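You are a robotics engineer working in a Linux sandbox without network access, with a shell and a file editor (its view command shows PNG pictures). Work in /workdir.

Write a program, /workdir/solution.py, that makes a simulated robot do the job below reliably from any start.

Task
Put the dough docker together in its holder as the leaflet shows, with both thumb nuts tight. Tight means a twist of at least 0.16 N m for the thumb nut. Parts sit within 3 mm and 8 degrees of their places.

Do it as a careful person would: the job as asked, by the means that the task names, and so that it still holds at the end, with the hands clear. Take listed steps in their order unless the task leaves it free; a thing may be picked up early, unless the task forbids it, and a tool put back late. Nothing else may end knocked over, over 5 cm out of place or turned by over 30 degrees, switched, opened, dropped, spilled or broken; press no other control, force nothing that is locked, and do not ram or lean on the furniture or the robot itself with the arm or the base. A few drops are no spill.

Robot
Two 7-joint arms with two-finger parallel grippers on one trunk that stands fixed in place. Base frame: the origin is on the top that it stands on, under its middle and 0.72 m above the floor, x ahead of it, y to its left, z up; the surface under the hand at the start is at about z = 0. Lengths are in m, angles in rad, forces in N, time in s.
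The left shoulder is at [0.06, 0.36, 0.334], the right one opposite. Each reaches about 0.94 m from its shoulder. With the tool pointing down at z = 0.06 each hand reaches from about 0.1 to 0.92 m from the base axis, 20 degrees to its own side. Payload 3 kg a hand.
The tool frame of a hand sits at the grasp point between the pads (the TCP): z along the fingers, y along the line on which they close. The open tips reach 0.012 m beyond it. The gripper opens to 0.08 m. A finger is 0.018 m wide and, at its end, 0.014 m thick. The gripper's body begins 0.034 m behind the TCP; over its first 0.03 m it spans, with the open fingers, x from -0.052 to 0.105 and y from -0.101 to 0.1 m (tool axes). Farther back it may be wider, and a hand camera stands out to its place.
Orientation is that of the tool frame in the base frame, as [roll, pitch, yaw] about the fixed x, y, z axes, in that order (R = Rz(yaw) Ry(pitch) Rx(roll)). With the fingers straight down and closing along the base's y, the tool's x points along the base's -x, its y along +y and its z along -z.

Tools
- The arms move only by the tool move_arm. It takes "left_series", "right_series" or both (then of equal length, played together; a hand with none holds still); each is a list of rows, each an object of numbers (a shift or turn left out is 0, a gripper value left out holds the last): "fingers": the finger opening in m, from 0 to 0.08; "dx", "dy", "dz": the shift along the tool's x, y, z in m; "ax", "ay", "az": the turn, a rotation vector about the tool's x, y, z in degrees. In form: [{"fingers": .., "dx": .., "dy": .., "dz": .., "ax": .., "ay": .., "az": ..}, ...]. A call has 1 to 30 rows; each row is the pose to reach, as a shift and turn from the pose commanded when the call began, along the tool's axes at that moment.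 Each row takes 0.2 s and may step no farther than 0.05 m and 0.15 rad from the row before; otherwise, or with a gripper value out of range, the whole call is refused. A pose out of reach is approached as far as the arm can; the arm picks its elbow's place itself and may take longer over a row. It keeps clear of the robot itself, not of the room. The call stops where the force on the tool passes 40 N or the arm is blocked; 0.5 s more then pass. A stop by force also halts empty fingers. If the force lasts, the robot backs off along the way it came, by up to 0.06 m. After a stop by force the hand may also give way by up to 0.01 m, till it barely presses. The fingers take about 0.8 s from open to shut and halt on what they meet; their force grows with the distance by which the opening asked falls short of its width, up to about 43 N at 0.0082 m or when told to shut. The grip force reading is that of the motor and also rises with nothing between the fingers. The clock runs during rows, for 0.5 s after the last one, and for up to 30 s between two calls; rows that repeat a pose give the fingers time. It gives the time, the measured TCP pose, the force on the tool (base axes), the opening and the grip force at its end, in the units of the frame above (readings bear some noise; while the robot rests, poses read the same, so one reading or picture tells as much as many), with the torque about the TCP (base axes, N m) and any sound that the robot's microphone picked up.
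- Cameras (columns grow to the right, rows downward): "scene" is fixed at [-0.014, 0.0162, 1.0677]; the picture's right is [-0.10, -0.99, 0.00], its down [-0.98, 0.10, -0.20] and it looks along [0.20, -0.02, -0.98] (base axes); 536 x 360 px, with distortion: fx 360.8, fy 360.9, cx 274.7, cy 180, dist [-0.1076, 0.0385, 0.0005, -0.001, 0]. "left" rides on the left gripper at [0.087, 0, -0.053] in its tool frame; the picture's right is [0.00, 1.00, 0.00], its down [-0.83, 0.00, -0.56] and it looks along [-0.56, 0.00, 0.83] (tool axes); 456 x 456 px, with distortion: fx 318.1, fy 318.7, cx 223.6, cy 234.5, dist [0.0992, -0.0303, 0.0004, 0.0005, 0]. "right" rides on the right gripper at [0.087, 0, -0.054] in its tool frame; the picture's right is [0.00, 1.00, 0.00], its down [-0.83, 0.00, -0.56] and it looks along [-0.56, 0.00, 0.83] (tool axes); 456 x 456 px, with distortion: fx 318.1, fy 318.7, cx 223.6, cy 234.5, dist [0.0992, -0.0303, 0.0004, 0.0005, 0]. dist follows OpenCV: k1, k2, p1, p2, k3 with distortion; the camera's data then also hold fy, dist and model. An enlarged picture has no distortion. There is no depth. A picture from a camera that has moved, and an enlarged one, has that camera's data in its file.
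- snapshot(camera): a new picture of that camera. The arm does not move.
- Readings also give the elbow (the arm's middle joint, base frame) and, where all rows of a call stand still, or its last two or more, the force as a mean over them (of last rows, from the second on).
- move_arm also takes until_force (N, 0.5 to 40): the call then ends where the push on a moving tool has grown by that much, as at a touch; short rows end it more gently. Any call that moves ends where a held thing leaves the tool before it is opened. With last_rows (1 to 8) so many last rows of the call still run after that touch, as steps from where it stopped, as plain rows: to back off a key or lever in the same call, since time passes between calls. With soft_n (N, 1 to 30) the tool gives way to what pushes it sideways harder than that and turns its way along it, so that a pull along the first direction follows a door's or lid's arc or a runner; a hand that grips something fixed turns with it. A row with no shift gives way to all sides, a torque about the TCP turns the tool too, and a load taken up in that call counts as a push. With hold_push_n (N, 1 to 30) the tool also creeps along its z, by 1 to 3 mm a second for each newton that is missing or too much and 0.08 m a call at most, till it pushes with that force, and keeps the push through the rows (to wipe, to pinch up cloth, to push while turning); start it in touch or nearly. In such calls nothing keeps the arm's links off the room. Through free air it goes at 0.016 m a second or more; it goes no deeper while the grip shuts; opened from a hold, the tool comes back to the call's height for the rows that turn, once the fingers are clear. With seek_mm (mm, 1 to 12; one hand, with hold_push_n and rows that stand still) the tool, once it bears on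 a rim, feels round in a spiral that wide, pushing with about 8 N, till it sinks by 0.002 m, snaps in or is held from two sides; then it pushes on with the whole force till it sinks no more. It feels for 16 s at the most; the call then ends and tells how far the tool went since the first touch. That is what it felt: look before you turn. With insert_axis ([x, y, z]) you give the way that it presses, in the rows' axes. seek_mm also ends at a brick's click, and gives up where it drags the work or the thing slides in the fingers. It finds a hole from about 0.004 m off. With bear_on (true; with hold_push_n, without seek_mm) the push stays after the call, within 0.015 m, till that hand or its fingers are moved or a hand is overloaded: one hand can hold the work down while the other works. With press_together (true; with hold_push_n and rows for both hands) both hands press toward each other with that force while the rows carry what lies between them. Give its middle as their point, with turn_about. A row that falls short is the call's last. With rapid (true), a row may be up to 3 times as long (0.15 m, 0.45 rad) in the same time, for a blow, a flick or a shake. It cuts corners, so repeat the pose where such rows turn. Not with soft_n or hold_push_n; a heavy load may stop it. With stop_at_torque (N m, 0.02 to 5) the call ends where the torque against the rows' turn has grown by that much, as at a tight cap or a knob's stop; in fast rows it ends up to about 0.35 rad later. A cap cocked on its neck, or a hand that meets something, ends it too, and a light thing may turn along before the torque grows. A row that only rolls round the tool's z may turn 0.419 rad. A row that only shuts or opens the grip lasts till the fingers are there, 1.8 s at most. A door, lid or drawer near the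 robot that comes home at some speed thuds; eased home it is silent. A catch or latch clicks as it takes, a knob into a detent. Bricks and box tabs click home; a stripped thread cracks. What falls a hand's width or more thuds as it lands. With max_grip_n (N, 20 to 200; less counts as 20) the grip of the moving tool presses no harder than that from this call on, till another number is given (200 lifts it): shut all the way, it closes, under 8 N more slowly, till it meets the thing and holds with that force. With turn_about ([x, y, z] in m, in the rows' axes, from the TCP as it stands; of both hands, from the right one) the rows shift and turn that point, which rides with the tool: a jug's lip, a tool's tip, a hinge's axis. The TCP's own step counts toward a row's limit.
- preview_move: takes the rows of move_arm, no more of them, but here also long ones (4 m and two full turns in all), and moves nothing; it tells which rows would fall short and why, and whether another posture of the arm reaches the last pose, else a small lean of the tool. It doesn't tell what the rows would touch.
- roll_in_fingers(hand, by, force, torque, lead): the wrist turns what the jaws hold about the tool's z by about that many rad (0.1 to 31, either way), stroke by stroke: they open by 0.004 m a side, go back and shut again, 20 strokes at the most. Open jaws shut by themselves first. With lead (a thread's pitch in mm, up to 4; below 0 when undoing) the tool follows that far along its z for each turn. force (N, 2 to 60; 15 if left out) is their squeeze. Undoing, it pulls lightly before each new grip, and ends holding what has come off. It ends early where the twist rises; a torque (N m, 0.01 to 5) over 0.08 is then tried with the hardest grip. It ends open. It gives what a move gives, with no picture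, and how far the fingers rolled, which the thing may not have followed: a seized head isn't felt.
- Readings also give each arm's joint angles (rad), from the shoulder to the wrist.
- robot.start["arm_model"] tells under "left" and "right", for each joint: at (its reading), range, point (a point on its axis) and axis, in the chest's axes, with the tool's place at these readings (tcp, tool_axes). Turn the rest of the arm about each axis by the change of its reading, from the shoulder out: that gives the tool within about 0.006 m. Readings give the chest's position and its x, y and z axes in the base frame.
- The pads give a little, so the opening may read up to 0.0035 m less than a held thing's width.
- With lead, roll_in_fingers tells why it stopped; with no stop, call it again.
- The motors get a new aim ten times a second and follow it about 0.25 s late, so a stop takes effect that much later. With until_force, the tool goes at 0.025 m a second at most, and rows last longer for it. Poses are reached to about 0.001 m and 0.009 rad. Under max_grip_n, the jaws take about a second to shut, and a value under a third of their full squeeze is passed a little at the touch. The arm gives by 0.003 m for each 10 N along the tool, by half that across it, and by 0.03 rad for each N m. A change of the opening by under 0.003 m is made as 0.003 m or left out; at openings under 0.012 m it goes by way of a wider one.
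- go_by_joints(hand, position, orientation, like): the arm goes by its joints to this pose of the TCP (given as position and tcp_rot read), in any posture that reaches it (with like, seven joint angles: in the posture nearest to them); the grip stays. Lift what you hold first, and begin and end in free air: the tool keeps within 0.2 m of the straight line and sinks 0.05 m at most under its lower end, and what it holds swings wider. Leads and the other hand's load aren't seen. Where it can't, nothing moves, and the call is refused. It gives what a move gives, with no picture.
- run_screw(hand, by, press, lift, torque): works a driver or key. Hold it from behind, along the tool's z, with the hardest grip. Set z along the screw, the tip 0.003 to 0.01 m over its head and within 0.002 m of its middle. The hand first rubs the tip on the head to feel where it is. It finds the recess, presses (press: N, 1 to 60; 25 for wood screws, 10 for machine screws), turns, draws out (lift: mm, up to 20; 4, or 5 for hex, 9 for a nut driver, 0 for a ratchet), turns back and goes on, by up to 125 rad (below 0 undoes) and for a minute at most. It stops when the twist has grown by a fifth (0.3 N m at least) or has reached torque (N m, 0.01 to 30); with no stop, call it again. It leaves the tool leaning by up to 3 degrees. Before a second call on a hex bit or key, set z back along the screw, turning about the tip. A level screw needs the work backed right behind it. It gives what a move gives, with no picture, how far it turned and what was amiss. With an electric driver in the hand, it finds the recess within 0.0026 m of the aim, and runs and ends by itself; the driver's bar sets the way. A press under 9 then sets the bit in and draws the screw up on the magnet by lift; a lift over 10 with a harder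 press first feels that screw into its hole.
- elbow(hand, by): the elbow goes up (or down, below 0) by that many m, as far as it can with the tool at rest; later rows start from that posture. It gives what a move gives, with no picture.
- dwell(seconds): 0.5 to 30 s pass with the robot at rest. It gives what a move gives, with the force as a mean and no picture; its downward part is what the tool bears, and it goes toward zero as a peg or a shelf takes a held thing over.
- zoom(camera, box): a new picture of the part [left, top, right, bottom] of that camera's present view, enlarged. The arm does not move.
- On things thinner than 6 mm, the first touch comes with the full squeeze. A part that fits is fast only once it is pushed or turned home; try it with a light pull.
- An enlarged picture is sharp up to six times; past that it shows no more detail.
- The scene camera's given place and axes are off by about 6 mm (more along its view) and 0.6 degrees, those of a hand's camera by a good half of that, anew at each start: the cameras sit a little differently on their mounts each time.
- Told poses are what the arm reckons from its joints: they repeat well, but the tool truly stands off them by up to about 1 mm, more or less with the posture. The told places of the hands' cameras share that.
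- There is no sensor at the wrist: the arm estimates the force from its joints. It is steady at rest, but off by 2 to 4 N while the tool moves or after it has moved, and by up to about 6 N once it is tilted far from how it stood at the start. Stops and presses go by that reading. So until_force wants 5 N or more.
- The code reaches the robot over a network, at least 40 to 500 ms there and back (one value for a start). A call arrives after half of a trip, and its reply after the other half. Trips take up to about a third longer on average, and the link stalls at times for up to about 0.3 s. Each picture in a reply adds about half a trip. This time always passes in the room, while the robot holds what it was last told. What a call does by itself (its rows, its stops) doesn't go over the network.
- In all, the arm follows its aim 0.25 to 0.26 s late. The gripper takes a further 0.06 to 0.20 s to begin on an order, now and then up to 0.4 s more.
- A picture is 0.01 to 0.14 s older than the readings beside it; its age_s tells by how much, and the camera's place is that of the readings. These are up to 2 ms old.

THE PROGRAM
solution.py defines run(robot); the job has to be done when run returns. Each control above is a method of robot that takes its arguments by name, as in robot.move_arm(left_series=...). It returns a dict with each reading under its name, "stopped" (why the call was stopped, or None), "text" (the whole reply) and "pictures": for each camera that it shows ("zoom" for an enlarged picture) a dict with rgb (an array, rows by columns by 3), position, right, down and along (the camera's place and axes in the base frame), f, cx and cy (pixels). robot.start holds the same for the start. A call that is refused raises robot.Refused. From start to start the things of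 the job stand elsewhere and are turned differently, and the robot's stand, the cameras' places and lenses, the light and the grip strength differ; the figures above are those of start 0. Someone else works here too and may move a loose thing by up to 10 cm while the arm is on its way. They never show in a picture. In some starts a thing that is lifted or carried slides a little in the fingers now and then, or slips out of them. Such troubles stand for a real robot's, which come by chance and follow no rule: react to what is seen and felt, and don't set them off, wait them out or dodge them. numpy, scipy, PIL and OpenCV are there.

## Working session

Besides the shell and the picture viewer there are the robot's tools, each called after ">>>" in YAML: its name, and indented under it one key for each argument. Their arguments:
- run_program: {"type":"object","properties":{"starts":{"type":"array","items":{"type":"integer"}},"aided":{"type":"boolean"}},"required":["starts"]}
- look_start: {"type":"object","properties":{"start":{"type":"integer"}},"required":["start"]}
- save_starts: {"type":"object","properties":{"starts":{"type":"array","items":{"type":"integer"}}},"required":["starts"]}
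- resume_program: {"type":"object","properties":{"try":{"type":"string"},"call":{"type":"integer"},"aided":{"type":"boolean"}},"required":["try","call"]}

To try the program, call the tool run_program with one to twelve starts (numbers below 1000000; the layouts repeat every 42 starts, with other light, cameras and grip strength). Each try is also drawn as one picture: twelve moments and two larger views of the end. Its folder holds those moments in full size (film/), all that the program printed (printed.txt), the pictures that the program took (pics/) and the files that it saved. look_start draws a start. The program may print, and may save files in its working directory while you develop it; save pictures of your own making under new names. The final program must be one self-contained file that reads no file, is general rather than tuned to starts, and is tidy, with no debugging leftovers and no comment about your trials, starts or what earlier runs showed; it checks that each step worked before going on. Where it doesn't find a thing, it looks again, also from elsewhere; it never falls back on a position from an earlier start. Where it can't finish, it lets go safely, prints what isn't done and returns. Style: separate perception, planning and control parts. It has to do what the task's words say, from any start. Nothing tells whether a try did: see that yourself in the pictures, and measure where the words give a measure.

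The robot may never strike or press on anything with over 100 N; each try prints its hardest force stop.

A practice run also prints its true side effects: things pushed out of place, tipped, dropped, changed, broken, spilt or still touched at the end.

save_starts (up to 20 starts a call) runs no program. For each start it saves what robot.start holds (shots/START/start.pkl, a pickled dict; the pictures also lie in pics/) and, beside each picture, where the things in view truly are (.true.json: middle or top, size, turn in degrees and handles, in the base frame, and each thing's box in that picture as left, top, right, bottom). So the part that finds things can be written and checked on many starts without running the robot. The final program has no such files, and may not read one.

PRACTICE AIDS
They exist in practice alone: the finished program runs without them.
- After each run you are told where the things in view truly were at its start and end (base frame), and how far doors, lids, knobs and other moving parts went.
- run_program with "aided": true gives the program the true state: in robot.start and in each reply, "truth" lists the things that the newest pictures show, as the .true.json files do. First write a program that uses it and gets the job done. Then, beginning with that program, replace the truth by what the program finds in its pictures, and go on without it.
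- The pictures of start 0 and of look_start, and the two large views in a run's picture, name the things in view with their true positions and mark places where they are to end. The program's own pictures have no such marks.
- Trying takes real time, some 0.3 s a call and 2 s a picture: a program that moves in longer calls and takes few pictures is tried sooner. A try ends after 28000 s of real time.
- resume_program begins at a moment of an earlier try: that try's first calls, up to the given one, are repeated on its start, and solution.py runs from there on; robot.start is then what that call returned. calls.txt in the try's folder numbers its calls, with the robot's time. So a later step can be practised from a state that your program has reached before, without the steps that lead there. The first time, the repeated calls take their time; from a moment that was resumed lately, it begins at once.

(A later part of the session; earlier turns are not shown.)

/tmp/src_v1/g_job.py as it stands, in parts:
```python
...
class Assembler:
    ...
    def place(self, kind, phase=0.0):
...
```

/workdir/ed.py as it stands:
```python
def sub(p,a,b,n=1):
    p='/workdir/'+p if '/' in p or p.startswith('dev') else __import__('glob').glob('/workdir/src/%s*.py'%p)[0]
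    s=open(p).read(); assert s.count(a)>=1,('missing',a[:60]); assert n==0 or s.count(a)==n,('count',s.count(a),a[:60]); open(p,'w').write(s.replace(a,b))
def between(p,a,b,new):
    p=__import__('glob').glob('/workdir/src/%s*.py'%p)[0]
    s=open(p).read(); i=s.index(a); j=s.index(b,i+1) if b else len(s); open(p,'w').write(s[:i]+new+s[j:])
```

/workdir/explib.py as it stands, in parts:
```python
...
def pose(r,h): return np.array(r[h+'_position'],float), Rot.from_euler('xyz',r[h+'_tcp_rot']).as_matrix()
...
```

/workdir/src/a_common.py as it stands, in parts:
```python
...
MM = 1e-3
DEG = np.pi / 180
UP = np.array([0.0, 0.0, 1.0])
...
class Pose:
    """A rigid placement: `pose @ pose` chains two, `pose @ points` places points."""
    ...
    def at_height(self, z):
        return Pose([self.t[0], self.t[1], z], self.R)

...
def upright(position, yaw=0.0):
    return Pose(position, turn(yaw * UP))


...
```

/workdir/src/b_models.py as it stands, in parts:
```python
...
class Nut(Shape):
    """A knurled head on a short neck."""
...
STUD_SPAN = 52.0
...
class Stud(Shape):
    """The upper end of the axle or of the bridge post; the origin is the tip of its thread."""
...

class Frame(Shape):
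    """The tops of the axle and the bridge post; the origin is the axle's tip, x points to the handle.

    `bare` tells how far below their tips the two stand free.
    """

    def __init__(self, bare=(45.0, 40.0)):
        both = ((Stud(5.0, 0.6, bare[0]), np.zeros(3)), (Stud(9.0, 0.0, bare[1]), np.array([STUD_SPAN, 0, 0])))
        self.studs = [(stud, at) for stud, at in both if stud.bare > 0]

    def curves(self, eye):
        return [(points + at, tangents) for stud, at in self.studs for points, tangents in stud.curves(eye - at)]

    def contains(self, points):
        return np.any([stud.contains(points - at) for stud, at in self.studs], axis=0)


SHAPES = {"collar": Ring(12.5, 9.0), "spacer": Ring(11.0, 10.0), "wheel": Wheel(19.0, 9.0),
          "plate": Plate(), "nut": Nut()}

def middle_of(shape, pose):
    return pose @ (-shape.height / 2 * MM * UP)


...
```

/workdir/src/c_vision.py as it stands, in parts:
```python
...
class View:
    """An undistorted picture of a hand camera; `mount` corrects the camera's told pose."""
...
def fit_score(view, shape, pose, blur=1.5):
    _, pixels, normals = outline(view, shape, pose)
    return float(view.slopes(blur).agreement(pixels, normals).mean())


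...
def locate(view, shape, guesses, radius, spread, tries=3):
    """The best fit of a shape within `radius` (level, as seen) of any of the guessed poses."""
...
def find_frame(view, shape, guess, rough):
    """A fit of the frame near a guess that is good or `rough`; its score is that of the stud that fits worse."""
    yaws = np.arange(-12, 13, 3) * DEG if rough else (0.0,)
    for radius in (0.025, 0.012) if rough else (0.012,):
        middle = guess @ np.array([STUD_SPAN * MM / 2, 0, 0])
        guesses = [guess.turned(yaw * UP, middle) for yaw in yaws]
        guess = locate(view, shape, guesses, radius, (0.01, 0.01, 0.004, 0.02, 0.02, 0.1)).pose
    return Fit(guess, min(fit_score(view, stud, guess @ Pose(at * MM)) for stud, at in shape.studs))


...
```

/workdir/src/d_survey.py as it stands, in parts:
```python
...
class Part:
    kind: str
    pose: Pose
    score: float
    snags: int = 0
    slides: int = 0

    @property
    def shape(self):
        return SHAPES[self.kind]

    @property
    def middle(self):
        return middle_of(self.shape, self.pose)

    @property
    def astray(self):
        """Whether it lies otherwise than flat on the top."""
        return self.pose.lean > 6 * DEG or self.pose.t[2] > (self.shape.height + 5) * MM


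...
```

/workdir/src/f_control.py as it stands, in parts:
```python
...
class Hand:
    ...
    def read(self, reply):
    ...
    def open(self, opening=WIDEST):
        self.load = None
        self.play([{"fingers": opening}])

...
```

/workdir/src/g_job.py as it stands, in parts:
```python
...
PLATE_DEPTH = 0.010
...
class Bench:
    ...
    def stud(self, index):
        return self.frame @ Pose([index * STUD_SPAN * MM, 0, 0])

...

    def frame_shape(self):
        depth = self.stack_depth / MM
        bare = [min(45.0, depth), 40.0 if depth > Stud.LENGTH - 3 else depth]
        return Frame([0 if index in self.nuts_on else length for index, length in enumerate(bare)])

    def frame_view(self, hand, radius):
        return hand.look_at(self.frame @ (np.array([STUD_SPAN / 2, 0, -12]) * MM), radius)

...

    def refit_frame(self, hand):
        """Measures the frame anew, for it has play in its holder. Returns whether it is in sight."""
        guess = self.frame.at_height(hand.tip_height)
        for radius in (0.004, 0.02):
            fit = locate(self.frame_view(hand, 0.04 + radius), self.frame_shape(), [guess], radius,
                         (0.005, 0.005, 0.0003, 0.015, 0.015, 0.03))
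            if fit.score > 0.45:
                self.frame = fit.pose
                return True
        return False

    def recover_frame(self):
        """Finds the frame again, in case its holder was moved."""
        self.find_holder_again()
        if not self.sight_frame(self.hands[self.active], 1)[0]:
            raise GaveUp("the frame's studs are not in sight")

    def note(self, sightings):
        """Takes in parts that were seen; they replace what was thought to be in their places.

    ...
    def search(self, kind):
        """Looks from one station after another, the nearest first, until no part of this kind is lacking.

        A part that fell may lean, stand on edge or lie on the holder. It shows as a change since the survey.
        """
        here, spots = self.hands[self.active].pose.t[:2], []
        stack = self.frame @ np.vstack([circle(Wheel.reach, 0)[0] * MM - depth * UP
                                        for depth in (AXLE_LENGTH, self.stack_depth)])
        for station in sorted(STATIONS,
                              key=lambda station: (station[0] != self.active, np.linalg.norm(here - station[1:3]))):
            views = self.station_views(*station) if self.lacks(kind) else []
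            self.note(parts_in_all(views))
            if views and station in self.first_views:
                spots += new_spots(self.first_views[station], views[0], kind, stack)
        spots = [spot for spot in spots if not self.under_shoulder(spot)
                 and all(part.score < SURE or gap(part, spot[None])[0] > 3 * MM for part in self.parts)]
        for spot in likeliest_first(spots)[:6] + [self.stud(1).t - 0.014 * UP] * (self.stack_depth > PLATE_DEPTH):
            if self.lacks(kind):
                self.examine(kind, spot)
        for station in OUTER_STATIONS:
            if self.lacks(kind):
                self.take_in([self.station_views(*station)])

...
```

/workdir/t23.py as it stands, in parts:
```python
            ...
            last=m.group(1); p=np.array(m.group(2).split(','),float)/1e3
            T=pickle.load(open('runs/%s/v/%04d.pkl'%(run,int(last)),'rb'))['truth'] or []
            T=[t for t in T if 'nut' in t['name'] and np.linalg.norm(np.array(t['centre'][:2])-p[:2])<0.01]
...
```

```bash
cd /workdir && grep -n -B12 -A8 "force on the tool passed\|40 N\|force stop" runs/037_start46/dev.log | sed 's/ q \[[^]]*\]//' | cut -c1-220 | head -60; echo; grep -n "stopped" runs/037_start46/dev.log | sed 's/ q \[[^]]*\]//' | cut -c1-250 | head -20; cat t24.py; python3 t24.py runs/037_start5[14] runs/037_start4[6-9]
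```

```text
420- 523.0 #291 go_b l [499.8, 356.5, 344.0] h40.4 t0.3 w80.0 F [-0.5, 0.7, -1.1] Mz 0.06   
421- 526.3 #292 go_b l [282.6, 739.8, 411.5] h80.4 t0.1 w80.0 F [-0.2, -0.1, -0.5] Mz 0.01   
422- 529.0 #293 go_b l [-179.8, 775.5, 479.8] h119.9 t0.1 w80.0 F [0.1, 0.0, -1.1] Mz -0.04   
423- 532.4 #294 go_b r [289.7, -736.1, 396.9] h-49.5 t15.5 w80.0 F [0.1, 0.2, 0.0] Mz 0.24   
424- 535.0 #295 go_b r [500.1, -352.9, 329.5] h21.0 t31.9 w80.0 F [-2.2, -0.8, 1.1] Mz 0.09   
425- 538.1 #296 go_b r [171.5, -202.2, 280.5] h89.9 t48.1 w80.0 F [-2.0, -0.1, 0.6] Mz 0.21   
426- 538.1 >> slide []
427- 540.0 #298 move r [171.6, -202.2, 280.5] h89.9 t48.1 w80.0 F [-2.0, -0.2, 0.7] Mz 0.21   
428- 546.1 #299 move r [174.2, -246.0, 29.1] h90.4 t47.8 w80.0 F [-0.9, 0.2, 2.4] Mz 0.29   
429- 547.5 #300 move r [174.0, -251.8, 24.6] h89.8 t47.9 w80.0 F [-0.3, -0.8, 1.8] Mz 0.17 {'until_force': 6} stopped in row 3 (right hand): the force on the tool changed by as much as was asked; the commanded pose now l
430- 551.8 #301 move r [216.2, -178.3, 21.7] h89.8 t47.7 w80.0 F [-1.1, 2.2, 1.0] Mz 0.42 {'until_force': 25}  
431- 551.8 << slide 
432: 553.2 #302 move r [209.8, -147.1, 67.0] h87.3 t48.1 w80.0 F [-1.4, -5.2, -0.2] Mz -0.09  stopped in row 4 (right hand): the force on the tool passed its limit at 49 N (the readings are from after the stop); the comm
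433- 554.1 #303 move r [209.9, -147.2, 67.1] h87.4 t48.2 w80.0 F [-1.0, -5.8, 0.4] Mz -0.21   stops so far: 1, the hardest at 49 N
434- 554.1 news [('spacer', 0.95, '[122.6, -265.8, 10.0] y-0.1 l0.0')] gone []
435- 554.1 >> best_way []
436- 554.1 << best_way spacer [122.6, -265.8, 10.0] y-0.1 l0.0 -> left [92.0, -227.2, 20.9] h-135.0 t-30.0 o80 w80 cost 3.60 [ 0.04011164  0.06921746 -0.003     ]
437- 560.6 #305 move r [211.5, -140.5, 279.9] h87.9 t48.8 w80.0 F [-0.4, 0.8, 1.7] Mz 0.26   stops so far: 1, the hardest at 49 N
438- 563.5 #306 go_b r [500.7, -366.5, 326.6] h19.4 t32.7 w80.0 F [-0.2, 2.0, 1.8] Mz 0.35   stops so far: 1, the hardest at 49 N
439- 566.4 #307 go_b r [282.0, -739.8, 393.8] h-50.5 t15.8 w80.0 F [1.5, -0.5, 0.9] Mz 0.15   stops so far: 1, the hardest at 49 N
440- 569.0 #308 go_b r [-179.6, -774.9, 480.0] h-119.7 t-0.0 w80.0 F [0.9, 1.0, 1.4] Mz 0.24   stops so far: 1, the hardest at 49 N

429: 547.5 #300 move r [174.0, -251.8, 24.6] h89.8 t47.9 w80.0 F [-0.3, -0.8, 1.8] Mz 0.17 {'until_force': 6} stopped in row 3 (right hand): the force on the tool changed by as much as was asked; the commanded pose now lies on the row's line, as far 
432: 553.2 #302 move r [209.8, -147.1, 67.0] h87.3 t48.1 w80.0 F [-1.4, -5.2, -0.2] Mz -0.09  stopped in row 4 (right hand): the force on the tool passed its limit at 49 N (the readings are from after the stop); the commanded pose is now the measured
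448: 588.5 #316 move l [93.3, -226.1, 24.7] h-134.9 t-30.0 w80.0 F [-1.2, 0.0, 0.2] Mz 0.0 {'until_force': 6} stopped in row 3 (left hand): the force on the tool changed by as much as was asked; the commanded pose now lies on the row's line, as far a
745: 992.5 #517 move l [411.7, 123.2, 19.1] h-119.9 t-24.1 w25.3 F [-1.9, -0.1, -0.7] Mz 0.15 {'until_force': 6} stopped in row 5 (left hand): the force on the tool changed by as much as was asked; the commanded pose now lies on the row's line, as fa
757:1015.0 #527 move l [409.5, 120.2, 117.0] h-15.0 t-0.2 w0.0 F [-1.3, 0.4, -2.7] Mz -0.01  stopped in row 4 (left hand): the held thing left the tool; the commanded pose is now the measured one stops so far: 1, the hardest at 49 N stopped in row 4 
783:1043.6 #547 move l [330.8, -30.8, 175.0] h1.0 t-0.1 w24.8 F [-1.5, 1.3, -1.9] Mz 0.12 {'until_force': 8} stopped in row 3 (left hand): the force on the tool changed by as much as was asked; the commanded pose now lies on the row's line, as far al
970:1248.5 #690 move r [279.0, -28.9, 175.9] h0.5 t-0.5 w25.5 F [0.5, -0.1, 0.9] Mz 0.19 {'until_force': 8} stopped in row 3 (right hand): the force on the tool changed by as much as was asked; the commanded pose now lies on the row's line, as far al
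import re,sys,glob,numpy as np
# replays the rib counter on logged strokes: free strokes must show none
for run in sorted(glob.glob('runs/03[0-4]_start*')):
    on=False; w=[]; out=[]; n=0
    for l in open(run+'/dev.log'):
        if '>> tighten' in l: on=True; out.append('|')
        if '<< tighten' in l: on=False
        if not on: continue
        m=re.search(r'move . \[.*?\] h(\S+) t\S+ w(\S+) ',l)
        if m:
            x=float(m.group(2))
            if x<28: w.append(x)
            else: last=w or []; w=[]
        m=re.search(r'twist (\S+)',l)
        if m: out.append('%d:%d:%d'%(len(last)-1,np.sum(np.diff(last[1:])>0.25),round(100*float(m.group(1)))))
    if out: print(run[5:],' '.join(out)[:230])
030_start1 | 3:0:2 3:0:-1 9:0:-3 6:0:0 4:0:0 4:0:-4 5:0:-1 4:0:4 6:0:23 4:2:8 3:1:13 1:0:33 | 12:0:-2 15:0:-16 5:0:33 1:0:6 1:0:21 3:1:34
030_start17 | 9:0:7 6:0:-1 15:0:-2 15:0:26 2:0:11 5:1:26 | 6:0:2 9:0:10 6:0:5 9:0:-8 6:0:-2 9:0:11 4:2:14 1:0:27 2:1:18 6:2:27
030_start20 | 14:0:3 15:0:0 13:0:40 3:1:28 | 9:0:1 3:0:2 3:0:1 11:0:9 15:0:16 2:1:39 2:1:28
030_start21 | 11:0:6 15:0:-5 15:0:4 2:1:21 8:2:29 2:0:26 | 11:0:1 15:0:-1 15:0:4 3:0:29 2:0:27
030_start25 | 15:0:-3 15:0:2 15:0:0 15:1:42 1:0:35 | 10:0:1 5:0:2 7:0:-2 8:0:-6 15:0:17 1:0:35 2:0:40
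030_start35 | 15:0:-4 7:0:-1 7:1:23 1:0:29 | 15:0:5 6:0:0 9:0:-1 12:0:35 1:0:31
030_start41 | 3:0:-1 5:0:1 4:0:-6 6:0:-3 3:0:0 6:0:-2 8:0:0 7:1:-1 1:0:24 5:1:24 | 9:0:1 2:0:-1 3:0:-2 4:0:-1 2:0:1 6:0:-3 4:0:6 11:4:5 3:1:17 12:5:5 15:5:10 11:4:24 7:2:8 1:0:31
030_start6 | 15:0:0 9:0:-4 6:0:-4 11:0:36 2:0:34 | 15:0:-4 15:0:12 1:0:37 2:0:25
031_start16 | 15:0:-4 10:0:0 5:0:-11 12:0:33 1:0:24 | 15:0:-2 2:0:7 3:0:-1 4:0:-2 6:0:-4 11:0:17 1:0:29 3:1:18 2:1:16 1:0:28
031_start28 | 15:0:0 15:0:2 15:0:-8 9:0:4 2:0:29 2:0:22 1:0:19 5:1:34 | 15:0:-10 15:0:-8 12:1:24 2:0:14 2:0:32
031_start30 | 15:0:-9 15:0:-1 12:0:28 1:0:28 | 8:1:2 7:0:0 11:0:-1 6:0:3 7:0:7 1:0:0 3:0:25 2:1:20 3:1:22 3:1:33
031_start31 | 3:0:2 12:0:1 15:0:0 12:0:32 9:4:20 5:1:26 11:5:15 3:1:29 3:1:34 | 5:0:-2 10:0:-11 15:0:7 12:0:28 1:0:26
031_start32 | 15:0:3 15:0:1 14:0:29 2:0:30 | 2:0:-3 13:0:-3 15:0:3 14:0:41 2:1:25
031_start33 | 15:0:0 15:0:-2 10:0:17 1:0:29 1:0:16 4:1:11 1:0:26 | 15:0:2 2:0:-7 5:0:-1 2:0:6 6:0:-1 12:0:35 5:2:19 1:0:32
031_start36 | 11:0:0 4:0:-2 11:0:7 15:0:14 1:0:32 2:0:22 8:3:25 3:1:25 | 15:0:9 6:0:3 3:0:-4 6:0:-2 12:0:43 6:2:33
032_start2 | 9:0:15 1:0:-4 5:0:7 4:0:-4 11:0:0 15:0:-2 8:0:-4 6:2:29 1:0:34 | 15:0:-11 6:0:4 9:0:7 7:0:5 2:0:20 1:0:12 1:0:23 3:1:23
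032_start20 | 13:0:15 11:0:4 6:0:-2 6:0:4 7:0:30 7:3:23 | 10:0:1 5:0:-9 11:0:4 15:0:20 1:0:27 1:0:35
032_start38 | 15:0:-1 15:0:-1 13:0:29 2:0:28 | 15:0:-1 15:0:4 15:2:36 1:0:25
032_start39 | 11:0:5 15:0:3 14:0:34 2:1:20 1:0:27 | 7:0:0 8:0:-2 15:0:-7 10:0:10 1:0:23 1:0:10 1:0:38
032_start40 | 11:0:12 12:0:11 9:0:5 2:0:-4 3:0:0 11:2:24 1:0:32 | 5:0:12 1:0:-1 5:0:-4 5:0:-2 10:0:-3 8:0:-14 5:0:-14 3:0:11 2:0:4 1:0:20 3:1:64 1:0:24
032_start5 | 7:0:-8 6:0:-3 15:0:-9 1:0:3 14:0:-1 2:0:26 2:1:16 3:1:33 | 6:0:6 9:0:1 2:0:-2 12:0:4 13:0:-2 5:0:21 4:1:20 5:2:16 1:0:22 1:0:23 1:0:5 7:2:20 4:1:6 4:1:27
032_start9 | 15:0:-2 15:0:1 2:0:2 11:0:28 1:0:11 6:3:11 3:1:22 5:2:20 2:0:31 | 12:0:-3 15:0:-10 15:0:0 3:1:10 3:1:32 8:2:31 3:1:21 4:2:6 3:1:4 3:2:16 2:1:15 3:1:20 3:1:28
033_start4 | 6:0:0 9:0:-3 3:0:3 12:0:-3 15:0:-2 10:0:23 2:0:24 | 15:0:-1 15:0:-4 15:0:-3 12:0:23 1:0:17 2:1:25
034_start8 | 15:0:-2 15:0:5 13:0:19 10:4:26 2:1:14 10:3:28 5:3:14 2:0:15 13:6:13 1:0:13 6:2:19 3:1:17 5:2:20 2:0:21 5:1:20 7:3:14 7:2:23 8:3:19 1:0:16 3:1:16 8:4:12 6:2:9 1:0:23 2:0:17 5:2:8
```

```bash
cd /workdir && cat > t25.py <<'EOF'
import glob,re,sys,numpy as np
rows=[]
for L in sorted(glob.glob('runs/03[0-9]_start*/dev.log')):
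    cur=None; lines=open(L).read().split('\n')
    for i,l in enumerate(lines):
        m=re.search(r">> put_on \['(\w+)', (\d)",l)
        if m: cur=m.group(1)+(m.group(2) if m.group(1)=='nut' else '')
        m=re.search(r"#(\d+) fit Frame ([-\d.]+) \[(.*?)\].* d \[(.*)\]",l)
        if m and cur: rows.append((L,cur,int(m.group(1)),float(m.group(2)),np.array(eval(m.group(4))),np.array(eval(m.group(3)))))
for k in ('collar','wheel','spacer','plate','nut1','nut0'):
    s=np.array([r[3] for r in rows if r[1]==k]); d=np.array([np.hypot(*r[4][:2]) for r in rows if r[1]==k])
    print(k,len(s),np.round(np.quantile(s,[0,.02,.1,.5,1]),2),np.round(np.quantile(d,[.5,.9,.98,1]),1))
for r in rows:
    if r[3]<0.52 or np.hypot(*r[4][:2])>3: print(r[0][5:16],r[1:5])
import pickle; pickle.dump(rows,open('/tmp/rows.pkl','wb'))
EOF
python3 t25.py; ls runs | tail -50 | tr '\n' ' '; ls runs/03*/v | wc -l
```

```text
collar 71 [0.59 0.62 0.64 0.77 0.83] [0.4 1.  1.4 1.4]
wheel 224 [0.06 0.21 0.63 0.75 0.85] [ 0.4  1.   4.2 18.8]
spacer 182 [0.59 0.61 0.65 0.75 0.84] [0.4 0.9 1.2 1.6]
plate 37 [0.59 0.6  0.69 0.77 0.85] [0.3 1.  1.2 1.3]
nut1 41 [0.41 0.42 0.48 0.68 0.79] [0.4 0.8 1.1 1.4]
nut0 46 [0.19 0.32 0.44 0.56 0.79] [ 1.1  3.3 18.7 19.2]
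030_start1/ ('nut0', 656, 0.5, array([0.8, 0. , 0. ]))
030_start21 ('nut1', 576, 0.43, array([-0.6, -0.2,  0.1]))
030_start21 ('nut1', 577, 0.42, array([ 0.3, -0.6, -0.1]))
030_start21 ('nut0', 722, 0.42, array([-0.5,  0.6,  0. ]))
030_start21 ('nut0', 723, 0.34, array([-0.6,  0.7,  0. ]))
030_start41 ('nut1', 427, 0.41, array([0.2, 0.2, 0. ]))
030_start41 ('nut1', 428, 0.42, array([ 1. ,  0.3, -0. ]))
030_start41 ('nut1', 430, 0.48, array([-0.1, -0.1, -0. ]))
030_start41 ('nut0', 580, 0.45, array([-0.3,  0.5,  0. ]))
031_start30 ('nut0', 614, 0.47, array([1.1, 1.2, 0. ]))
031_start31 ('nut0', 587, 0.47, array([-0.7,  0.2,  0. ]))
031_start32 ('nut0', 576, 0.5, array([-0.1,  1.4,  0. ]))
032_start2/ ('wheel', 175, 0.13, array([-3.1,  3.1, -0. ]))
032_start2/ ('wheel', 176, 0.06, array([-9.2,  7.3,  0. ]))
032_start2/ ('wheel', 178, 0.08, array([ 2.4, -0.8,  0. ]))
032_start2/ ('wheel', 179, 0.18, array([-0.7, 18.8,  0. ]))
032_start2/ ('wheel', 181, 0.16, array([-1.,  4.,  0.]))
032_start2/ ('wheel', 182, 0.25, array([ 3.6, 17.3, -0. ]))
032_start2/ ('wheel', 220, 0.77, array([ 3.7,  2.1, -0.8]))
033_start4/ ('nut0', 304, 0.5, array([1.4, 0.5, 0. ]))
037_start48 ('nut0', 604, 0.41, array([-0.7,  1.1, -0. ]))
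037_start48 ('nut0', 605, 0.46, array([ 8.6, 17.2, -0. ]))
037_start48 ('nut0', 661, 0.38, array([-0.7,  2.9, -0. ]))
037_start48 ('nut0', 662, 0.64, array([17.6,  6.1,  0. ]))
037_start48 ('nut0', 762, 0.19, array([-2. , -3.1,  0. ]))
037_start48 ('nut0', 763, 0.63, array([8.8, 2.2, 0. ]))
037_start48 ('nut0', 793, 0.59, array([4.4, 1.1, 0.1]))
037_start53 ('nut0', 586, 0.5, array([-0.9, -0.1,  0. ]))
030_start1 030_start16 030_start17 030_start20 030_start21 030_start25 030_start35 030_start41 030_start6 031_start16 031_start20 031_start28 031_start30 031_start31 031_start32 031_start33 031_start36 031_start37 032_start2 032_start20 032_start38 032_start39 032_start4 032_start40 032_start5 032_start8 032_start9 033_start4 034_start8 035_start0 035_start22 035_start25 035_start32 035_start41 035_start5 035_start8 035_start9 036_start0 036_start25 036_start32 037_start46 037_start47 037_start48 037_start49 037_start50 037_start51 037_start52 037_start53 037_start54 037_start55 11892
```

```bash
cd /workdir && sed -i "s#runs/03\[0-4\]_start\*#runs/'+sys.argv[1]+'_start*#; s/\[:230\]/[:400]/" t24.py && python3 t24.py 037; sed -n 405,432p runs/037_start46/dev.log | sed 's/ q \[[^]]*\]//' | cut -c1-200 | grep best_way;  awk '/>> tighten/{f=1} f{print} /<< tighten/{exit}' runs/037_start54/dev.log | sed 's/ q \[[^]]*\]//' | cut -c1-110 | grep -v " fit " | tail -50
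```

```text
037_start46 | 15:0:-2 3:0:-2 12:0:0 15:1:22 4:1:17 3:1:22 3:1:28 | 5:0:2 10:0:-2 15:0:2 15:0:6 12:0:37 1:0:23
037_start47 | 5:0:8 10:0:-1 8:0:2 3:0:4 2:0:-1 4:0:4 9:0:2 3:0:24 1:0:22 3:1:39 | 15:0:0 5:0:1 7:0:-2 5:0:23 1:0:19 1:0:26
037_start48 | 15:0:3 15:0:-3 9:0:7 2:0:32 2:0:28
037_start49 | 15:0:-2 9:0:-2 6:0:-12 7:0:-2 6:1:36 3:1:29 | 8:0:0 7:0:5 6:0:2 8:0:0 9:0:-2 4:1:41 1:0:16 3:1:20 1:0:26
037_start50 | 15:0:-2 6:0:-2 5:0:0 5:0:-2 9:0:-3 2:0:31 2:0:30 | 5:0:8 5:0:0 5:0:-2 15:0:-9 12:0:42 5:2:26
037_start51 | 5:0:-2 10:0:3 14:0:6 15:0:2 14:0:17 2:0:29 8:3:27 | 15:0:4 15:0:-3 13:0:16 1:0:13 14:5:21 1:0:18
037_start52 | 15:0:-5 15:0:8 13:0:23 1:0:25 | 3:0:3 12:0:-11 15:0:4 11:0:21 2:0:24 2:0:28
037_start53 | 11:0:-2 15:0:-1 15:0:-2 8:0:1 7:1:23 3:1:29 | 15:0:-7 15:0:-1 10:0:-5 5:0:5 11:0:18 1:0:23 1:0:31
037_start54 | 15:0:3 15:0:0 15:0:-5 12:1:22 9:3:16 | 15:0:-6 11:0:2 15:4:2 15:5:14 1:0:24 2:1:6 1:0:26
037_start55 | 15:0:-3 15:0:-1 13:0:24 1:0:36 | 15:0:-1 15:0:4 4:1:37 2:0:32
 514.1 >> best_way []
 514.1 << best_way spacer [122.5, -263.0, 10.0] y-0.1 l0.0 -> right [171.7, -256.3, 20.7] h90.0 t48.0 o80 w80 cost 1.78 [ 0.04008623  0.06923218 -0.003     ]
 958.0 #605 move r [332.6, 70.2, 171.9] h-112.9 t-0.4 w25.4 F [0.9, 0.0, -0.2] Mz 0.07   
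 959.0 #606 move r [332.5, 70.2, 171.9] h-131.7 t-0.4 w25.4 F [1.8, -0.5, -0.7] Mz 0.05   
 960.1 #607 move r [332.4, 69.7, 171.9] h-150.6 t-0.3 w25.4 F [0.9, 0.9, -1.5] Mz 0.05   
 961.1 #608 move r [332.8, 69.6, 171.6] h-169.4 t-0.1 w25.4 F [1.5, 0.8, -0.3] Mz 0.08   
 962.1 #609 move r [332.7, 70.0, 171.5] h171.6 t0.0 w25.4 F [1.6, 0.6, 0.0] Mz 0.08   
 963.2 #610 move r [332.7, 69.9, 171.5] h152.6 t-0.0 w25.4 F [0.9, -0.2, -0.9] Mz 0.01   
 964.2 #611 move r [332.7, 69.7, 171.4] h133.7 t0.0 w25.4 F [1.9, 0.5, -1.6] Mz -0.04   
 965.2 #612 move r [332.9, 70.0, 171.4] h114.7 t0.2 w25.4 F [1.2, 0.1, -1.3] Mz 0.05   
 966.2 #613 move r [332.8, 69.8, 171.3] h95.7 t0.2 w25.4 F [0.1, 0.9, -1.1] Mz 0.08   
 967.3 #614 move r [332.8, 69.8, 171.3] h76.7 t0.3 w25.4 F [0.3, 1.5, -0.9] Mz 0.07   
 968.3 #615 move r [332.8, 69.9, 171.2] h57.9 t0.2 w25.4 F [0.6, 0.2, 0.9] Mz 0.01   
 969.3 #616 move r [332.8, 70.1, 171.2] h39.3 t0.2 w25.4 F [-0.1, -0.3, 1.9] Mz 0.09   
 970.3 #617 move r [332.9, 70.1, 171.1] h20.0 t0.2 w25.4 F [-0.2, -0.6, 2.0] Mz 0.04   
 971.4 #618 move r [332.9, 70.1, 171.1] h1.3 t0.2 w25.4 F [1.5, -0.4, 0.5] Mz 0.01   
 972.4 #619 move r [332.8, 70.0, 170.9] h-17.9 t0.1 w25.4 F [0.3, -0.1, 2.1] Mz -0.03   
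 973.4 #620 move r [332.8, 70.0, 170.9] h-36.6 t0.1 w25.4 F [0.6, -0.2, 1.9] Mz 0.01   
 974.4 #621 move r [332.8, 70.0, 169.9] h-36.7 t0.1 w36.3 F [0.9, 0.3, -0.7] Mz 0.06   
 974.4 twist -0.05
 977.6 #622 move r [333.3, 69.6, 170.2] h-112.1 t-0.2 w36.3 F [1.8, 0.8, -0.5] Mz -0.03   
 978.8 #624 move r [332.0, 69.9, 171.4] h-112.6 t-0.1 w36.3 F [1.3, 0.9, -0.5] Mz 0.01   
 979.8 #625 move r [332.0, 69.8, 171.3] h-112.6 t-0.1 w24.6 F [1.3, 0.5, -0.3] Mz 0.0   
 980.8 #626 move r [332.6, 69.8, 171.1] h-131.4 t-0.1 w24.6 F [-0.4, -0.1, -0.7] Mz 0.08   
 981.8 #627 move r [332.4, 69.8, 171.0] h-150.3 t-0.1 w24.6 F [0.5, 0.1, 0.5] Mz 0.1   
 982.9 #628 move r [332.4, 69.9, 171.0] h-169.3 t0.2 w24.6 F [1.8, 0.6, 1.1] Mz 0.08   
 983.9 #629 move r [332.4, 69.9, 170.9] h171.7 t0.2 w24.6 F [1.3, 0.3, 0.2] Mz 0.0   
 984.9 #630 move r [332.5, 69.9, 170.9] h152.8 t0.2 w24.6 F [1.1, 1.3, 0.3] Mz 0.11   
 985.9 #631 move r [332.6, 69.9, 170.8] h133.9 t0.2 w24.6 F [-0.1, 1.0, -0.1] Mz 0.15   
 986.9 #632 move r [332.6, 70.2, 170.7] h114.8 t0.2 w24.6 F [1.0, -0.5, 2.1] Mz 0.08   
 988.0 #633 move r [332.6, 70.4, 170.7] h96.2 t0.2 w24.6 F [0.4, 0.6, 2.3] Mz 0.15   
 989.0 #634 move r [332.7, 70.2, 170.6] h77.4 t0.1 w24.6 F [0.5, -0.9, 2.6] Mz 0.08   
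 990.0 #635 move r [332.7, 69.8, 170.3] h58.5 t0.0 w24.6 F [2.1, 0.4, 3.3] Mz 0.18   
 991.0 #636 move r [332.4, 70.0, 169.9] h39.4 t-0.0 w25.4 F [0.7, 1.1, 0.1] Mz 0.21   
 992.0 #637 move r [331.8, 70.3, 169.9] h20.8 t0.0 w25.0 F [1.5, 0.9, -0.2] Mz 0.39   
 993.0 #638 move r [332.9, 70.1, 170.2] h20.3 t0.0 w35.9 F [2.2, 0.8, -0.4] Mz 0.17   
 993.0 twist 0.22
 995.7 #639 move r [332.4, 70.3, 169.6] h-110.8 t-0.2 w35.9 F [1.3, -0.5, -0.2] Mz 0.07   
 996.8 #641 move r [333.4, 68.9, 170.4] h-111.1 t0.1 w35.9 F [1.3, -0.4, -0.7] Mz 0.09   
 998.0 #642 move r [332.9, 69.1, 170.1] h-111.0 t0.0 w25.4 F [-1.5, -0.3, -0.9] Mz 0.1   
 999.0 #643 move r [333.4, 69.4, 170.1] h-129.8 t0.1 w25.0 F [2.8, 0.1, -0.8] Mz 0.25   
1000.0 #644 move r [332.8, 69.6, 170.0] h-149.0 t-0.0 w25.4 F [0.2, 1.4, 0.2] Mz 0.1   
1001.1 #645 move r [333.4, 69.1, 169.9] h-167.5 t-0.1 w25.4 F [0.7, 1.6, -1.3] Mz 0.08   
1002.1 #646 move r [333.7, 69.6, 169.8] h173.3 t-0.1 w25.0 F [1.5, 1.7, -0.6] Mz 0.19   
1003.1 #647 move r [333.5, 69.2, 169.8] h154.4 t-0.1 w25.4 F [0.6, 0.7, -0.4] Mz 0.04   
1004.1 #648 move r [333.3, 69.6, 169.8] h135.6 t-0.1 w25.0 F [-0.3, -0.1, 0.0] Mz 0.17   
1005.1 #649 move r [333.2, 69.4, 169.7] h116.3 t-0.2 w25.0 F [2.1, -0.2, 0.1] Mz 0.07   
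1006.2 #650 move r [333.1, 69.4, 169.7] h97.9 t-0.1 w25.4 F [2.5, -1.5, -1.2] Mz 0.15   
1007.2 #651 move r [332.5, 69.2, 169.7] h79.0 t-0.1 w25.0 F [1.7, -0.1, -0.3] Mz 0.34   
1008.2 #652 move r [333.7, 69.3, 169.5] h78.5 t-0.1 w35.9 F [2.9, -0.2, -1.1] Mz 0.18   
1008.2 twist 0.16
1008.2 << tighten 0.16 seat 169.5
```

```bash
cd /workdir && python3 - <<'EOF'
from ed import *
between('b','class Frame(Shape):','SHAPES = {','''class Frame(Shape):
    """The tops of the axle and the bridge post; the origin is the axle's tip, x points to the handle.

    `pieces` are the shapes that are to be seen there, each with its place.
    """

    def __init__(self, pieces):
        self.pieces = [(shape, np.array(at, float)) for shape, at in pieces]

    def curves(self, eye):
        return [(points + at, tangents) for shape, at in self.pieces for points, tangents in shape.curves(eye - at)]

    def contains(self, points):
        return np.any([shape.contains(points - at) for shape, at in self.pieces], axis=0)


''')
sub('b','''def middle_of(shape, pose):''','''def studs_shape(depth, nuts_on):
    """The studs that have no nut on, as far as they stand free over a stack this far below their tips (mm)."""
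    studs = Stud(5.0, 0.6, min(45.0, depth)), Stud(9.0, 0.0, 40.0 if depth > Stud.LENGTH - 3 else depth)
    return Frame((stud, (index * STUD_SPAN, 0, 0)) for index, stud in enumerate(studs) if index not in nuts_on)


def capped_shape(depth, nuts_on):
    """The plate this far below the studs' tips (mm), with the nuts that are on it."""
    nuts = [(SHAPES["nut"], (index * STUD_SPAN, 0, Nut.height - depth)) for index in nuts_on]
    return Frame([(SHAPES["plate"], (STUD_SPAN / 2, 0, -depth)), *nuts])


def middle_of(shape, pose):''')
EOF
sed -n 110,120p src/b_models.py
cat > t26.py <<'EOF'
import glob,re,sys,pickle,numpy as np
src=''.join(open(f).read() for f in sorted(glob.glob('src/[a-c]*.py'))); exec(src)
out=[]
for L in sorted(glob.glob('runs/03[0-9]_start*/dev.log')):
    cur=None; lines=open(L).read().split('\n')
    for i,l in enumerate(lines):
        m=re.search(r">> put_on \['(\w+)', (\d)",l)
        if m: cur=m.group(1)+(m.group(2) if m.group(1)=='nut' else ''); first=True
        m=re.search(r"#(\d+) fit Frame ([-\d.]+) \[(.*?)\] y(\S+) .* d \[(.*)\]",l)
        if m and cur in('nut0','nut1') and first:
            first=False
            n=int(m.group(1)); p=np.array(eval(m.group(3)))*MM; d=np.array(eval(m.group(5)))*MM
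            try: D=pickle.load(open(L.replace('dev.log','v/%04d.pkl'%n),'rb'))
            except Exception: continue
            j=next((k for k in range(i,len(lines)) if '<< lower True' in lines[k]),None)
            if j is None: continue
            mm=next(filter(None,(re.search(r"fit nut ([-\d.]+) \[(.*?)\]",x) for x in lines[j:])))
            nut=np.array(eval(mm.group(2))) if float(mm.group(1))>0.5 else np.full(3,np.nan)
            view=View(D['pic'],Pose(*D['mount'])); guess=upright(p-d,float(m.group(4))*DEG)
            on=[1] if cur=='nut0' else []; k=int(cur[-1])
            sp=(0.005,0.005,0.0003,0.015,0.015,0.03)
            a=locate(view,capped_shape(10,on),[guess],0.02,sp)
            b=locate(view,studs_shape(10,on),[a.pose],0.0007,(0.0005,0.0005,0.0003,0.015,0.015,0.015))
            c=locate(view,studs_shape(10,on),[guess],0.004,sp)
            e=[((f.pose@np.array([k*0.052,0,0]))/MM-nut)[:2] for f in (a,b,c)]
            each=[fit_score(view,s,a.pose@Pose(at*MM)) for s,at in capped_shape(10,on).pieces]
            print(L[5:16],cur,'cap %.2f %s  then %.2f %s  old %.2f %s'%(a.score,np.round(e[0],1),b.score,np.round(e[1],1),c.score,np.round(e[2],1)),np.round(each,2))
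            out.append((k,a.score,b.score,c.score,*[np.hypot(*x) for x in e]))
o=np.array(out)
for k in (1,0): print(k,np.round(np.nanquantile(o[o[:,0]==k][:,1:],[0,.1,.5,.9,1],axis=0),2))
EOF
python3 t26.py
```

```text
        beside = np.hypot(radius * np.sin(off), points[..., 2] + self.height / 2)
        girth = np.interp(along, (self.radius + 1, self.reach - 1), self.PIN_RADII) - 0.5
        return super().contains(points) | ((along > self.radius) & (along < self.reach) & (beside < girth))


class Nut(Shape):
    """A knurled head on a short neck."""
    radius, height, bore, face, head, neck = 12.9, 16.0, 3.3, 12.0, 11.7, 7.8

    def curves(self, eye):
        found = [circle(self.bore, 0), circle(self.bore, 0), circle(self.face, 0), circle(self.face, -self.head),
030_start1/ nut1 cap 0.73 [ 0.1 -1.5]  then 0.74 [ 0.1 -0.7]  old 0.75 [ 0.1 -0.7] [0.73]
030_start1/ nut0 cap 0.78 [ 0.2 -0.1]  then 0.51 [ 0.4 -0.4]  old 0.50 [ 0.4 -0.4] [0.62 0.72]
030_start17 nut1 cap 0.75 [ 0.4 -0.3]  then 0.75 [0.6 0.2]  old 0.75 [0.6 0.2] [0.75]
030_start17 nut0 cap 0.81 [-0.2  1. ]  then 0.68 [0.2 0.7]  old 0.68 [0.3 0.7] [0.6  0.85]
030_start20 nut1 cap 0.74 [ 0.  -1.2]  then 0.74 [ 0.4 -0.5]  old 0.74 [ 0.4 -0.5] [0.74]
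030_start20 nut0 cap 0.74 [-0.1  1.5]  then 0.61 [0.2 0.7]  old 0.61 [0.2 0.8] [0.53 0.78]
030_start21 nut1 cap 0.82 [0.3 0.1]  then 0.43 [-0.5  0. ]  old 0.43 [-0.5  0. ] [0.82]
030_start21 nut0 cap 0.69 [0.  0.1]  then 0.41 [ 0.1 -0.1]  old 0.43 [-1.2  0.5] [0.53 0.66]
030_start25 nut1 cap 0.83 [ 0.9 -0.9]  then 0.76 [ 0.2 -0.4]  old 0.76 [ 0.2 -0.4] [0.83]
030_start25 nut0 cap 0.77 [-0.3 -0.2]  then 0.62 [ 0.1 -0.4]  old 0.62 [ 0.1 -0.4] [0.56 0.83]
030_start35 nut1 cap 0.74 [-0.6 -1. ]  then 0.66 [-0.4 -0.5]  old 0.66 [-0.5 -0.5] [0.74]
030_start35 nut0 cap 0.78 [-0.3 -0.3]  then 0.56 [ 0.1 -0.7]  old 0.61 [ 0.7 -0.6] [0.62 0.77]
030_start41 nut1 cap 0.84 [ 0.9 -0.2]  then 0.43 [ 0.6 -0.3]  old 0.44 [ 0.6 -0.3] [0.84]
030_start41 nut0 cap 0.73 [-0.8  1. ]  then 0.45 [0.1 0.4]  old 0.45 [0.1 0.4] [0.53 0.77]
030_start6/ nut1 cap 0.72 [0.6 0. ]  then 0.69 [ 0.5 -0.7]  old 0.69 [ 0.5 -0.7] [0.72]
030_start6/ nut0 cap 0.69 [ 0.9 -1.1]  then 0.50 [ 0.9 -0.4]  old 0.54 [ 0.9 -0.4] [0.52 0.69]
031_start16 nut1 cap 0.85 [ 1.  -0.1]  then 0.56 [ 0.3 -0.4]  old 0.55 [ 0.3 -0.4] [0.85]
031_start16 nut0 cap 0.79 [0.4 0.2]  then 0.55 [0.2 0.3]  old 0.54 [0.2 0.2] [0.58 0.8 ]
031_start28 nut1 cap 0.76 [0.2 0.1]  then 0.58 [ 0.2 -0.4]  old 0.58 [ 0.2 -0.4] [0.76]
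031_start28 nut0 cap 0.78 [0.6 0.6]  then 0.79 [ 0.9 -0. ]  old 0.80 [0.9 0. ] [0.58 0.81]
031_start30 nut1 cap 0.81 [ 1.3 -0. ]  then 0.66 [ 0.5 -0.1]  old 0.67 [ 0.5 -0.1] [0.81]
031_start30 nut0 cap 0.67 [1.4 0.2]  then 0.44 [ 1.1 -0.2]  old 0.46 [ 1.1 -0.2] [0.59 0.55]
031_start31 nut1 cap 0.76 [-0.3  0.4]  then 0.68 [ 0.  -0.3]  old 0.67 [ 0.  -0.4] [0.76]
031_start31 nut0 cap 0.52 [-0.2  1.1]  then 0.44 [-0.1  0.1]  old 0.46 [-0.1  0.1] [0.37 0.55]
031_start32 nut1 cap 0.77 [ 0.7 -0.1]  then 0.68 [0.5 0.2]  old 0.68 [0.5 0.2] [0.77]
031_start32 nut0 cap 0.75 [0.1 1. ]  then 0.50 [0.3 0.2]  old 0.50 [0.3 0.2] [0.56 0.76]
031_start33 nut1 cap 0.81 [ 1.  -0.8]  then 0.73 [ 0.4 -0.1]  old 0.73 [ 0.4 -0.1] [0.81]
031_start33 nut0 cap 0.78 [-0.5  0.2]  then 0.60 [ 0.1 -0.6]  old 0.60 [ 0.2 -0.6] [0.58 0.83]
031_start36 nut1 cap 0.78 [0.9 0.9]  then 0.73 [0.5 0.2]  old 0.73 [0.4 0.2] [0.78]
031_start36 nut0 cap 0.78 [0.1 0.1]  then 0.55 [ 0.  -0.2]  old 0.54 [-0.  -0.2] [0.58 0.81]
032_start2/ nut1 cap 0.73 [0.3 0.5]  then 0.56 [ 0.6 -0.4]  old 0.56 [ 0.6 -0.4] [0.73]
032_start2/ nut0 cap 0.76 [1.4 1. ]  then 0.62 [1.1 0.7]  old 0.62 [1.1 0.7] [0.6 0.7]
032_start20 nut1 cap 0.78 [ 0.5 -1. ]  then 0.74 [ 0.  -0.7]  old 0.74 [ 0.  -0.7] [0.78]
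032_start20 nut0 cap 0.78 [-0.8  0.3]  then 0.62 [-0.2 -0.1]  old 0.62 [-0.2 -0.1] [0.59 0.79]
032_start38 nut1 cap 0.80 [0.7 0.5]  then 0.76 [ 0.1 -0. ]  old 0.76 [ 0.1 -0. ] [0.8]
032_start38 nut0 cap 0.78 [0.2 0.9]  then 0.59 [0.2 0.3]  old 0.59 [0.1 0.3] [0.58 0.82]
032_start39 nut1 cap 0.74 [0.6 0.1]  then 0.66 [0.3 0.1]  old 0.66 [0.3 0.1] [0.74]
032_start39 nut0 cap 0.74 [-0.   0.3]  then 0.55 [ 0.3 -0.3]  old 0.55 [ 0.4 -0.2] [0.53 0.78]
032_start40 nut1 cap 0.73 [-0.3 -0.9]  then 0.66 [ 0.2 -0.5]  old 0.66 [ 0.2 -0.5] [0.73]
032_start40 nut0 cap 0.76 [ 0.9 -0.1]  then 0.79 [ 0.8 -0.2]  old 0.79 [ 0.8 -0.2] [0.56 0.79]
032_start5/ nut1 cap 0.74 [0.4 0.4]  then 0.79 [ 0.6 -0.2]  old 0.79 [ 0.6 -0.2] [0.74]
032_start5/ nut0 cap 0.79 [-0.6 -0.4]  then 0.70 [-0.  -0.2]  old 0.70 [ 0.  -0.2] [0.58 0.83]
032_start9/ nut1 cap 0.78 [-0.2 -0.8]  then 0.61 [-0.1 -0.3]  old 0.61 [-0.1 -0.3] [0.78]
032_start9/ nut0 cap 0.79 [-0.8  0.1]  then 0.72 [ 0.  -0.1]  old 0.73 [ 0.1 -0.1] [0.58 0.82]
033_start4/ nut1 cap 0.71 [-0.3 -0.2]  then 0.72 [ 0.  -0.3]  old 0.72 [ 0.  -0.3] [0.71]
033_start4/ nut0 cap 0.83 [-0.3  1.4]  then 0.49 [0.2 0.6]  old 0.50 [0.3 0.7] [0.62 0.85]
034_start8/ nut1 cap 0.76 [0.2 0.9]  then 0.65 [0.2 0.1]  old 0.65 [0.2 0.1] [0.76]
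036_start0/ nut1 cap 0.80 [ 0.3 -0. ]  then 0.65 [-0.   0.1]  old 0.65 [-0.   0.2] [0.8]
036_start25 nut1 cap 0.80 [ 1.4 -0. ]  then 0.76 [0.7 0.1]  old 0.76 [0.7 0.1] [0.8]
036_start32 nut1 cap 0.68 [-0.8 -1. ]  then 0.71 [-0.4 -0.6]  old 0.71 [-0.4 -0.6] [0.68]
037_start46 nut1 cap 0.72 [0.7 0. ]  then 0.61 [ 0.9 -0.1]  old 0.61 [ 0.9 -0.1] [0.72]
037_start46 nut0 cap 0.67 [-0.5  1.3]  then 0.58 [-0.1  0.5]  old 0.60 [0.6 0.7] [0.5  0.69]
037_start47 nut1 cap 0.81 [ 1.2 -1.2]  then 0.69 [ 0.5 -0.8]  old 0.69 [ 0.5 -0.8] [0.81]
037_start47 nut0 cap 0.81 [-0.3 -1. ]  then 0.55 [ 0.2 -0.5]  old 0.56 [ 0.3 -0.5] [0.61 0.83]
037_start48 nut1 cap 0.80 [ 0.4 -0.3]  then 0.72 [-0.1 -0.2]  old 0.72 [-0.1 -0.2] [0.8]
037_start48 nut0 cap 0.72 [nan nan]  then 0.35 [nan nan]  old 0.41 [nan nan] [0.58 0.67]
037_start49 nut1 cap 0.67 [-0.8  0.6]  then 0.74 [0.  0.7]  old 0.74 [0.  0.7] [0.67]
037_start49 nut0 cap 0.78 [-0.7  0.5]  then 0.59 [0.2 0.4]  old 0.60 [0.2 0.4] [0.58 0.78]
037_start50 nut1 cap 0.81 [1.3 0.6]  then 0.72 [0.8 0.3]  old 0.72 [0.8 0.3] [0.81]
037_start50 nut0 cap 0.78 [0.4 0.4]  then 0.60 [ 0.5 -0.1]  old 0.61 [ 0.5 -0.1] [0.58 0.82]
037_start51 nut1 cap 0.79 [-1.2 -1.2]  then 0.54 [-0.5 -0.7]  old 0.54 [-0.5 -0.7] [0.79]
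037_start51 nut0 cap 0.75 [-0.3  0. ]  then 0.45 [ 0.2 -0.5]  old 0.51 [ 0.8 -0.7] [0.55 0.75]
037_start52 nut1 cap 0.73 [0.6 0.3]  then 0.69 [ 0.1 -0.2]  old 0.69 [ 0.1 -0.2] [0.73]
037_start52 nut0 cap 0.78 [-0.2  0.3]  then 0.52 [ 0.5 -0.1]  old 0.52 [ 0.5 -0.1] [0.57 0.81]
037_start53 nut1 cap 0.76 [0.7 0.4]  then 0.65 [0.5 0.4]  old 0.65 [0.5 0.4] [0.76]
037_start53 nut0 cap 0.76 [0.2 0.1]  then 0.47 [0.2 0.1]  old 0.50 [0.2 0.1] [0.62 0.7 ]
037_start54 nut1 cap 0.75 [ 0.4 -0.7]  then 0.76 [0.6 0.2]  old 0.76 [0.6 0.2] [0.75]
037_start54 nut0 cap 0.79 [ 0.7 -0.3]  then 0.57 [0.9 0.4]  old 0.56 [0.9 0.3] [0.6  0.82]
037_start55 nut1 cap 0.76 [ 0.1 -0.1]  then 0.74 [ 0.3 -0.4]  old 0.74 [ 0.3 -0.4] [0.76]
037_start55 nut0 cap 0.78 [-0.2  1. ]  then 0.56 [0.1 0.2]  old 0.56 [0.2 0.2] [0.56 0.83]
1 [[0.67 0.43 0.43 0.15 0.09 0.08]
 [0.72 0.56 0.56 0.35 0.25 0.24]
 [0.76 0.69 0.69 0.87 0.59 0.59]
 [0.82 0.76 0.76 1.39 0.83 0.83]
 [0.85 0.79 0.79 1.7  0.95 0.94]]
0 [[0.52 0.35 0.41 0.06 0.07 0.11]
 [0.69 0.45 0.46 0.23 0.18 0.18]
 [0.78 0.56 0.56 0.88 0.51 0.56]
 [0.79 0.69 0.7  1.45 0.94 1.03]
 [0.83 0.79 0.8  1.74 1.32 1.33]]
```

```bash
cd /workdir && python3 - <<'EOF'
from ed import *
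sub('c',"min(fit_score(view, stud, guess @ Pose(at * MM)) for stud, at in shape.studs))","min(fit_score(view, piece, guess @ Pose(at * MM)) for piece, at in shape.pieces))")
sub('c',"its score is that of the stud that fits worse","its score is that of the piece that fits worst")
between('g','    def frame_shape(self):','    def frame_view(','''    @property
    def capped(self):
        return "plate" not in self.to_do

    def frame_shape(self):
        return (capped_shape if self.capped else studs_shape)(self.stack_depth / MM, self.nuts_on)

''')
between('g','    def refit_frame(self, hand):','    def recover_frame(','''    def refit_frame(self, hand):
        """Measures the frame anew, for it has play in its holder. Returns whether it is in sight.

        The plate is easier to make out than the ends of the studs, but it has play on them too.
        """
        guess = self.frame.at_height(hand.tip_height)
        for radius in (0.004, 0.02):
            view = self.frame_view(hand, 0.04 + radius)
            fit = locate(view, self.frame_shape(), [guess], radius, (0.005, 0.005, 0.0003, 0.015, 0.015, 0.03))
            if fit.score > 0.45:
                self.frame = fit.pose
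                if self.capped:
                    fit = locate(view, studs_shape(self.stack_depth / MM, self.nuts_on), [fit.pose], 0.0007,
                                 (0.0005, 0.0005, 0.0003, 0.015, 0.015, 0.015))
                    self.frame = fit.pose if fit.score > 0.4 else self.frame
                return True
        return False

''')
sub('g','''[self.stud(1).t - 0.014 * UP] * (self.stack_depth > PLATE_DEPTH):''','''[self.stud(1).t - 0.014 * UP] * (not self.capped):''')
EOF
grep -n "Frame(\|\.studs\|frame_shape" src/*.py devtail.py
python3 - <<'EOF'
import glob,re,numpy as np
for L in sorted(glob.glob('/workdir/runs/03[0-9]_start*/dev.log')):
    lines=open(L).read().split('\n'); cur=None; out=[]
    for i,l in enumerate(lines):
        m=re.search(r">> put_on \['(\w+)', (\d)",l)
        if m: cur=m.group(1)
        m=re.search(r"fit Frame \S+ \[.*?, .*?, (.*?)\]",l)
        if m: tip=float(m.group(1))
        m=re.search(r"<< measure_held \[ *(\S+) +(\S+) +(\S+?) *\]",l)
        if m: hz=float(m.group(3))
        if cur=='nut' and '<< lower True' in l:
            p=lines[i-1]; z=float(re.search(r"\[.*?, .*?, (.*?)\]",p).group(1))
            out.append('%.1f%s'%(z-hz-tip,'s' if 'stopped' in p else '-'))
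    if out: print(L[14:25],out,end='; ')
EOF
```

```text
src/b_models.py:181:class Frame(Shape):
src/b_models.py:204:    return Frame((stud, (index * STUD_SPAN, 0, 0)) for index, stud in enumerate(studs) if index not in nuts_on)
src/b_models.py:210:    return Frame([(SHAPES["plate"], (STUD_SPAN / 2, 0, -depth)), *nuts])
src/g_job.py:105:    def frame_shape(self):
src/g_job.py:124:            fit = find_frame(view, self.frame_shape(), self.frame, rough=not views)
src/g_job.py:162:            fit = locate(view, self.frame_shape(), [guess], radius, (0.005, 0.005, 0.0003, 0.015, 0.015, 0.03))
030_start1/ ['11.7s', '11.8s']; 030_start17 ['11.8s', '12.3s']; 030_start20 ['12.7s', '11.8s']; 030_start21 ['11.9s', '11.7s']; 030_start25 ['12.0s', '11.5s']; 030_start35 ['11.2s', '11.9s']; 030_start41 ['11.7s', '11.9s']; 030_start6/ ['11.8s', '12.0s']; 031_start16 ['11.6s', '12.1s']; 031_start28 ['11.9s', '11.5s']; 031_start30 ['12.3s', '11.6s']; 031_start31 ['11.9s', '11.5s']; 031_start32 ['11.9s', '11.7s']; 031_start33 ['12.0s', '12.2s']; 031_start36 ['12.2s', '12.3s']; 032_start2/ ['11.9s', '11.8s']; 032_start20 ['12.0s', '11.2s']; 032_start38 ['11.9s', '12.1s']; 032_start39 ['12.0s', '12.1s']; 032_start40 ['12.5s', '12.1s']; 032_start5/ ['12.6s', '12.5s']; 032_start9/ ['11.6s', '12.2s']; 033_start4/ ['11.9s', '12.1s']; 034_start8/ ['12.3s']; 036_start0/ ['11.7s']; 036_start25 ['12.1s']; 036_start32 ['12.1s']; 037_start46 ['11.7s', '12.1s']; 037_start47 ['12.2s', '12.5s']; 037_start48 ['11.4s', '7.6-', '7.7-', '10.3-']; 037_start49 ['11.6s', '12.1s']; 037_start50 ['12.2s', '12.6s']; 037_start51 ['12.1s', '12.2s']; 037_start52 ['11.8s', '11.8s']; 037_start53 ['11.5s', '11.9s']; 037_start54 ['12.0s', '12.1s']; 037_start55 ['12.2s', '12.4s']; 
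```

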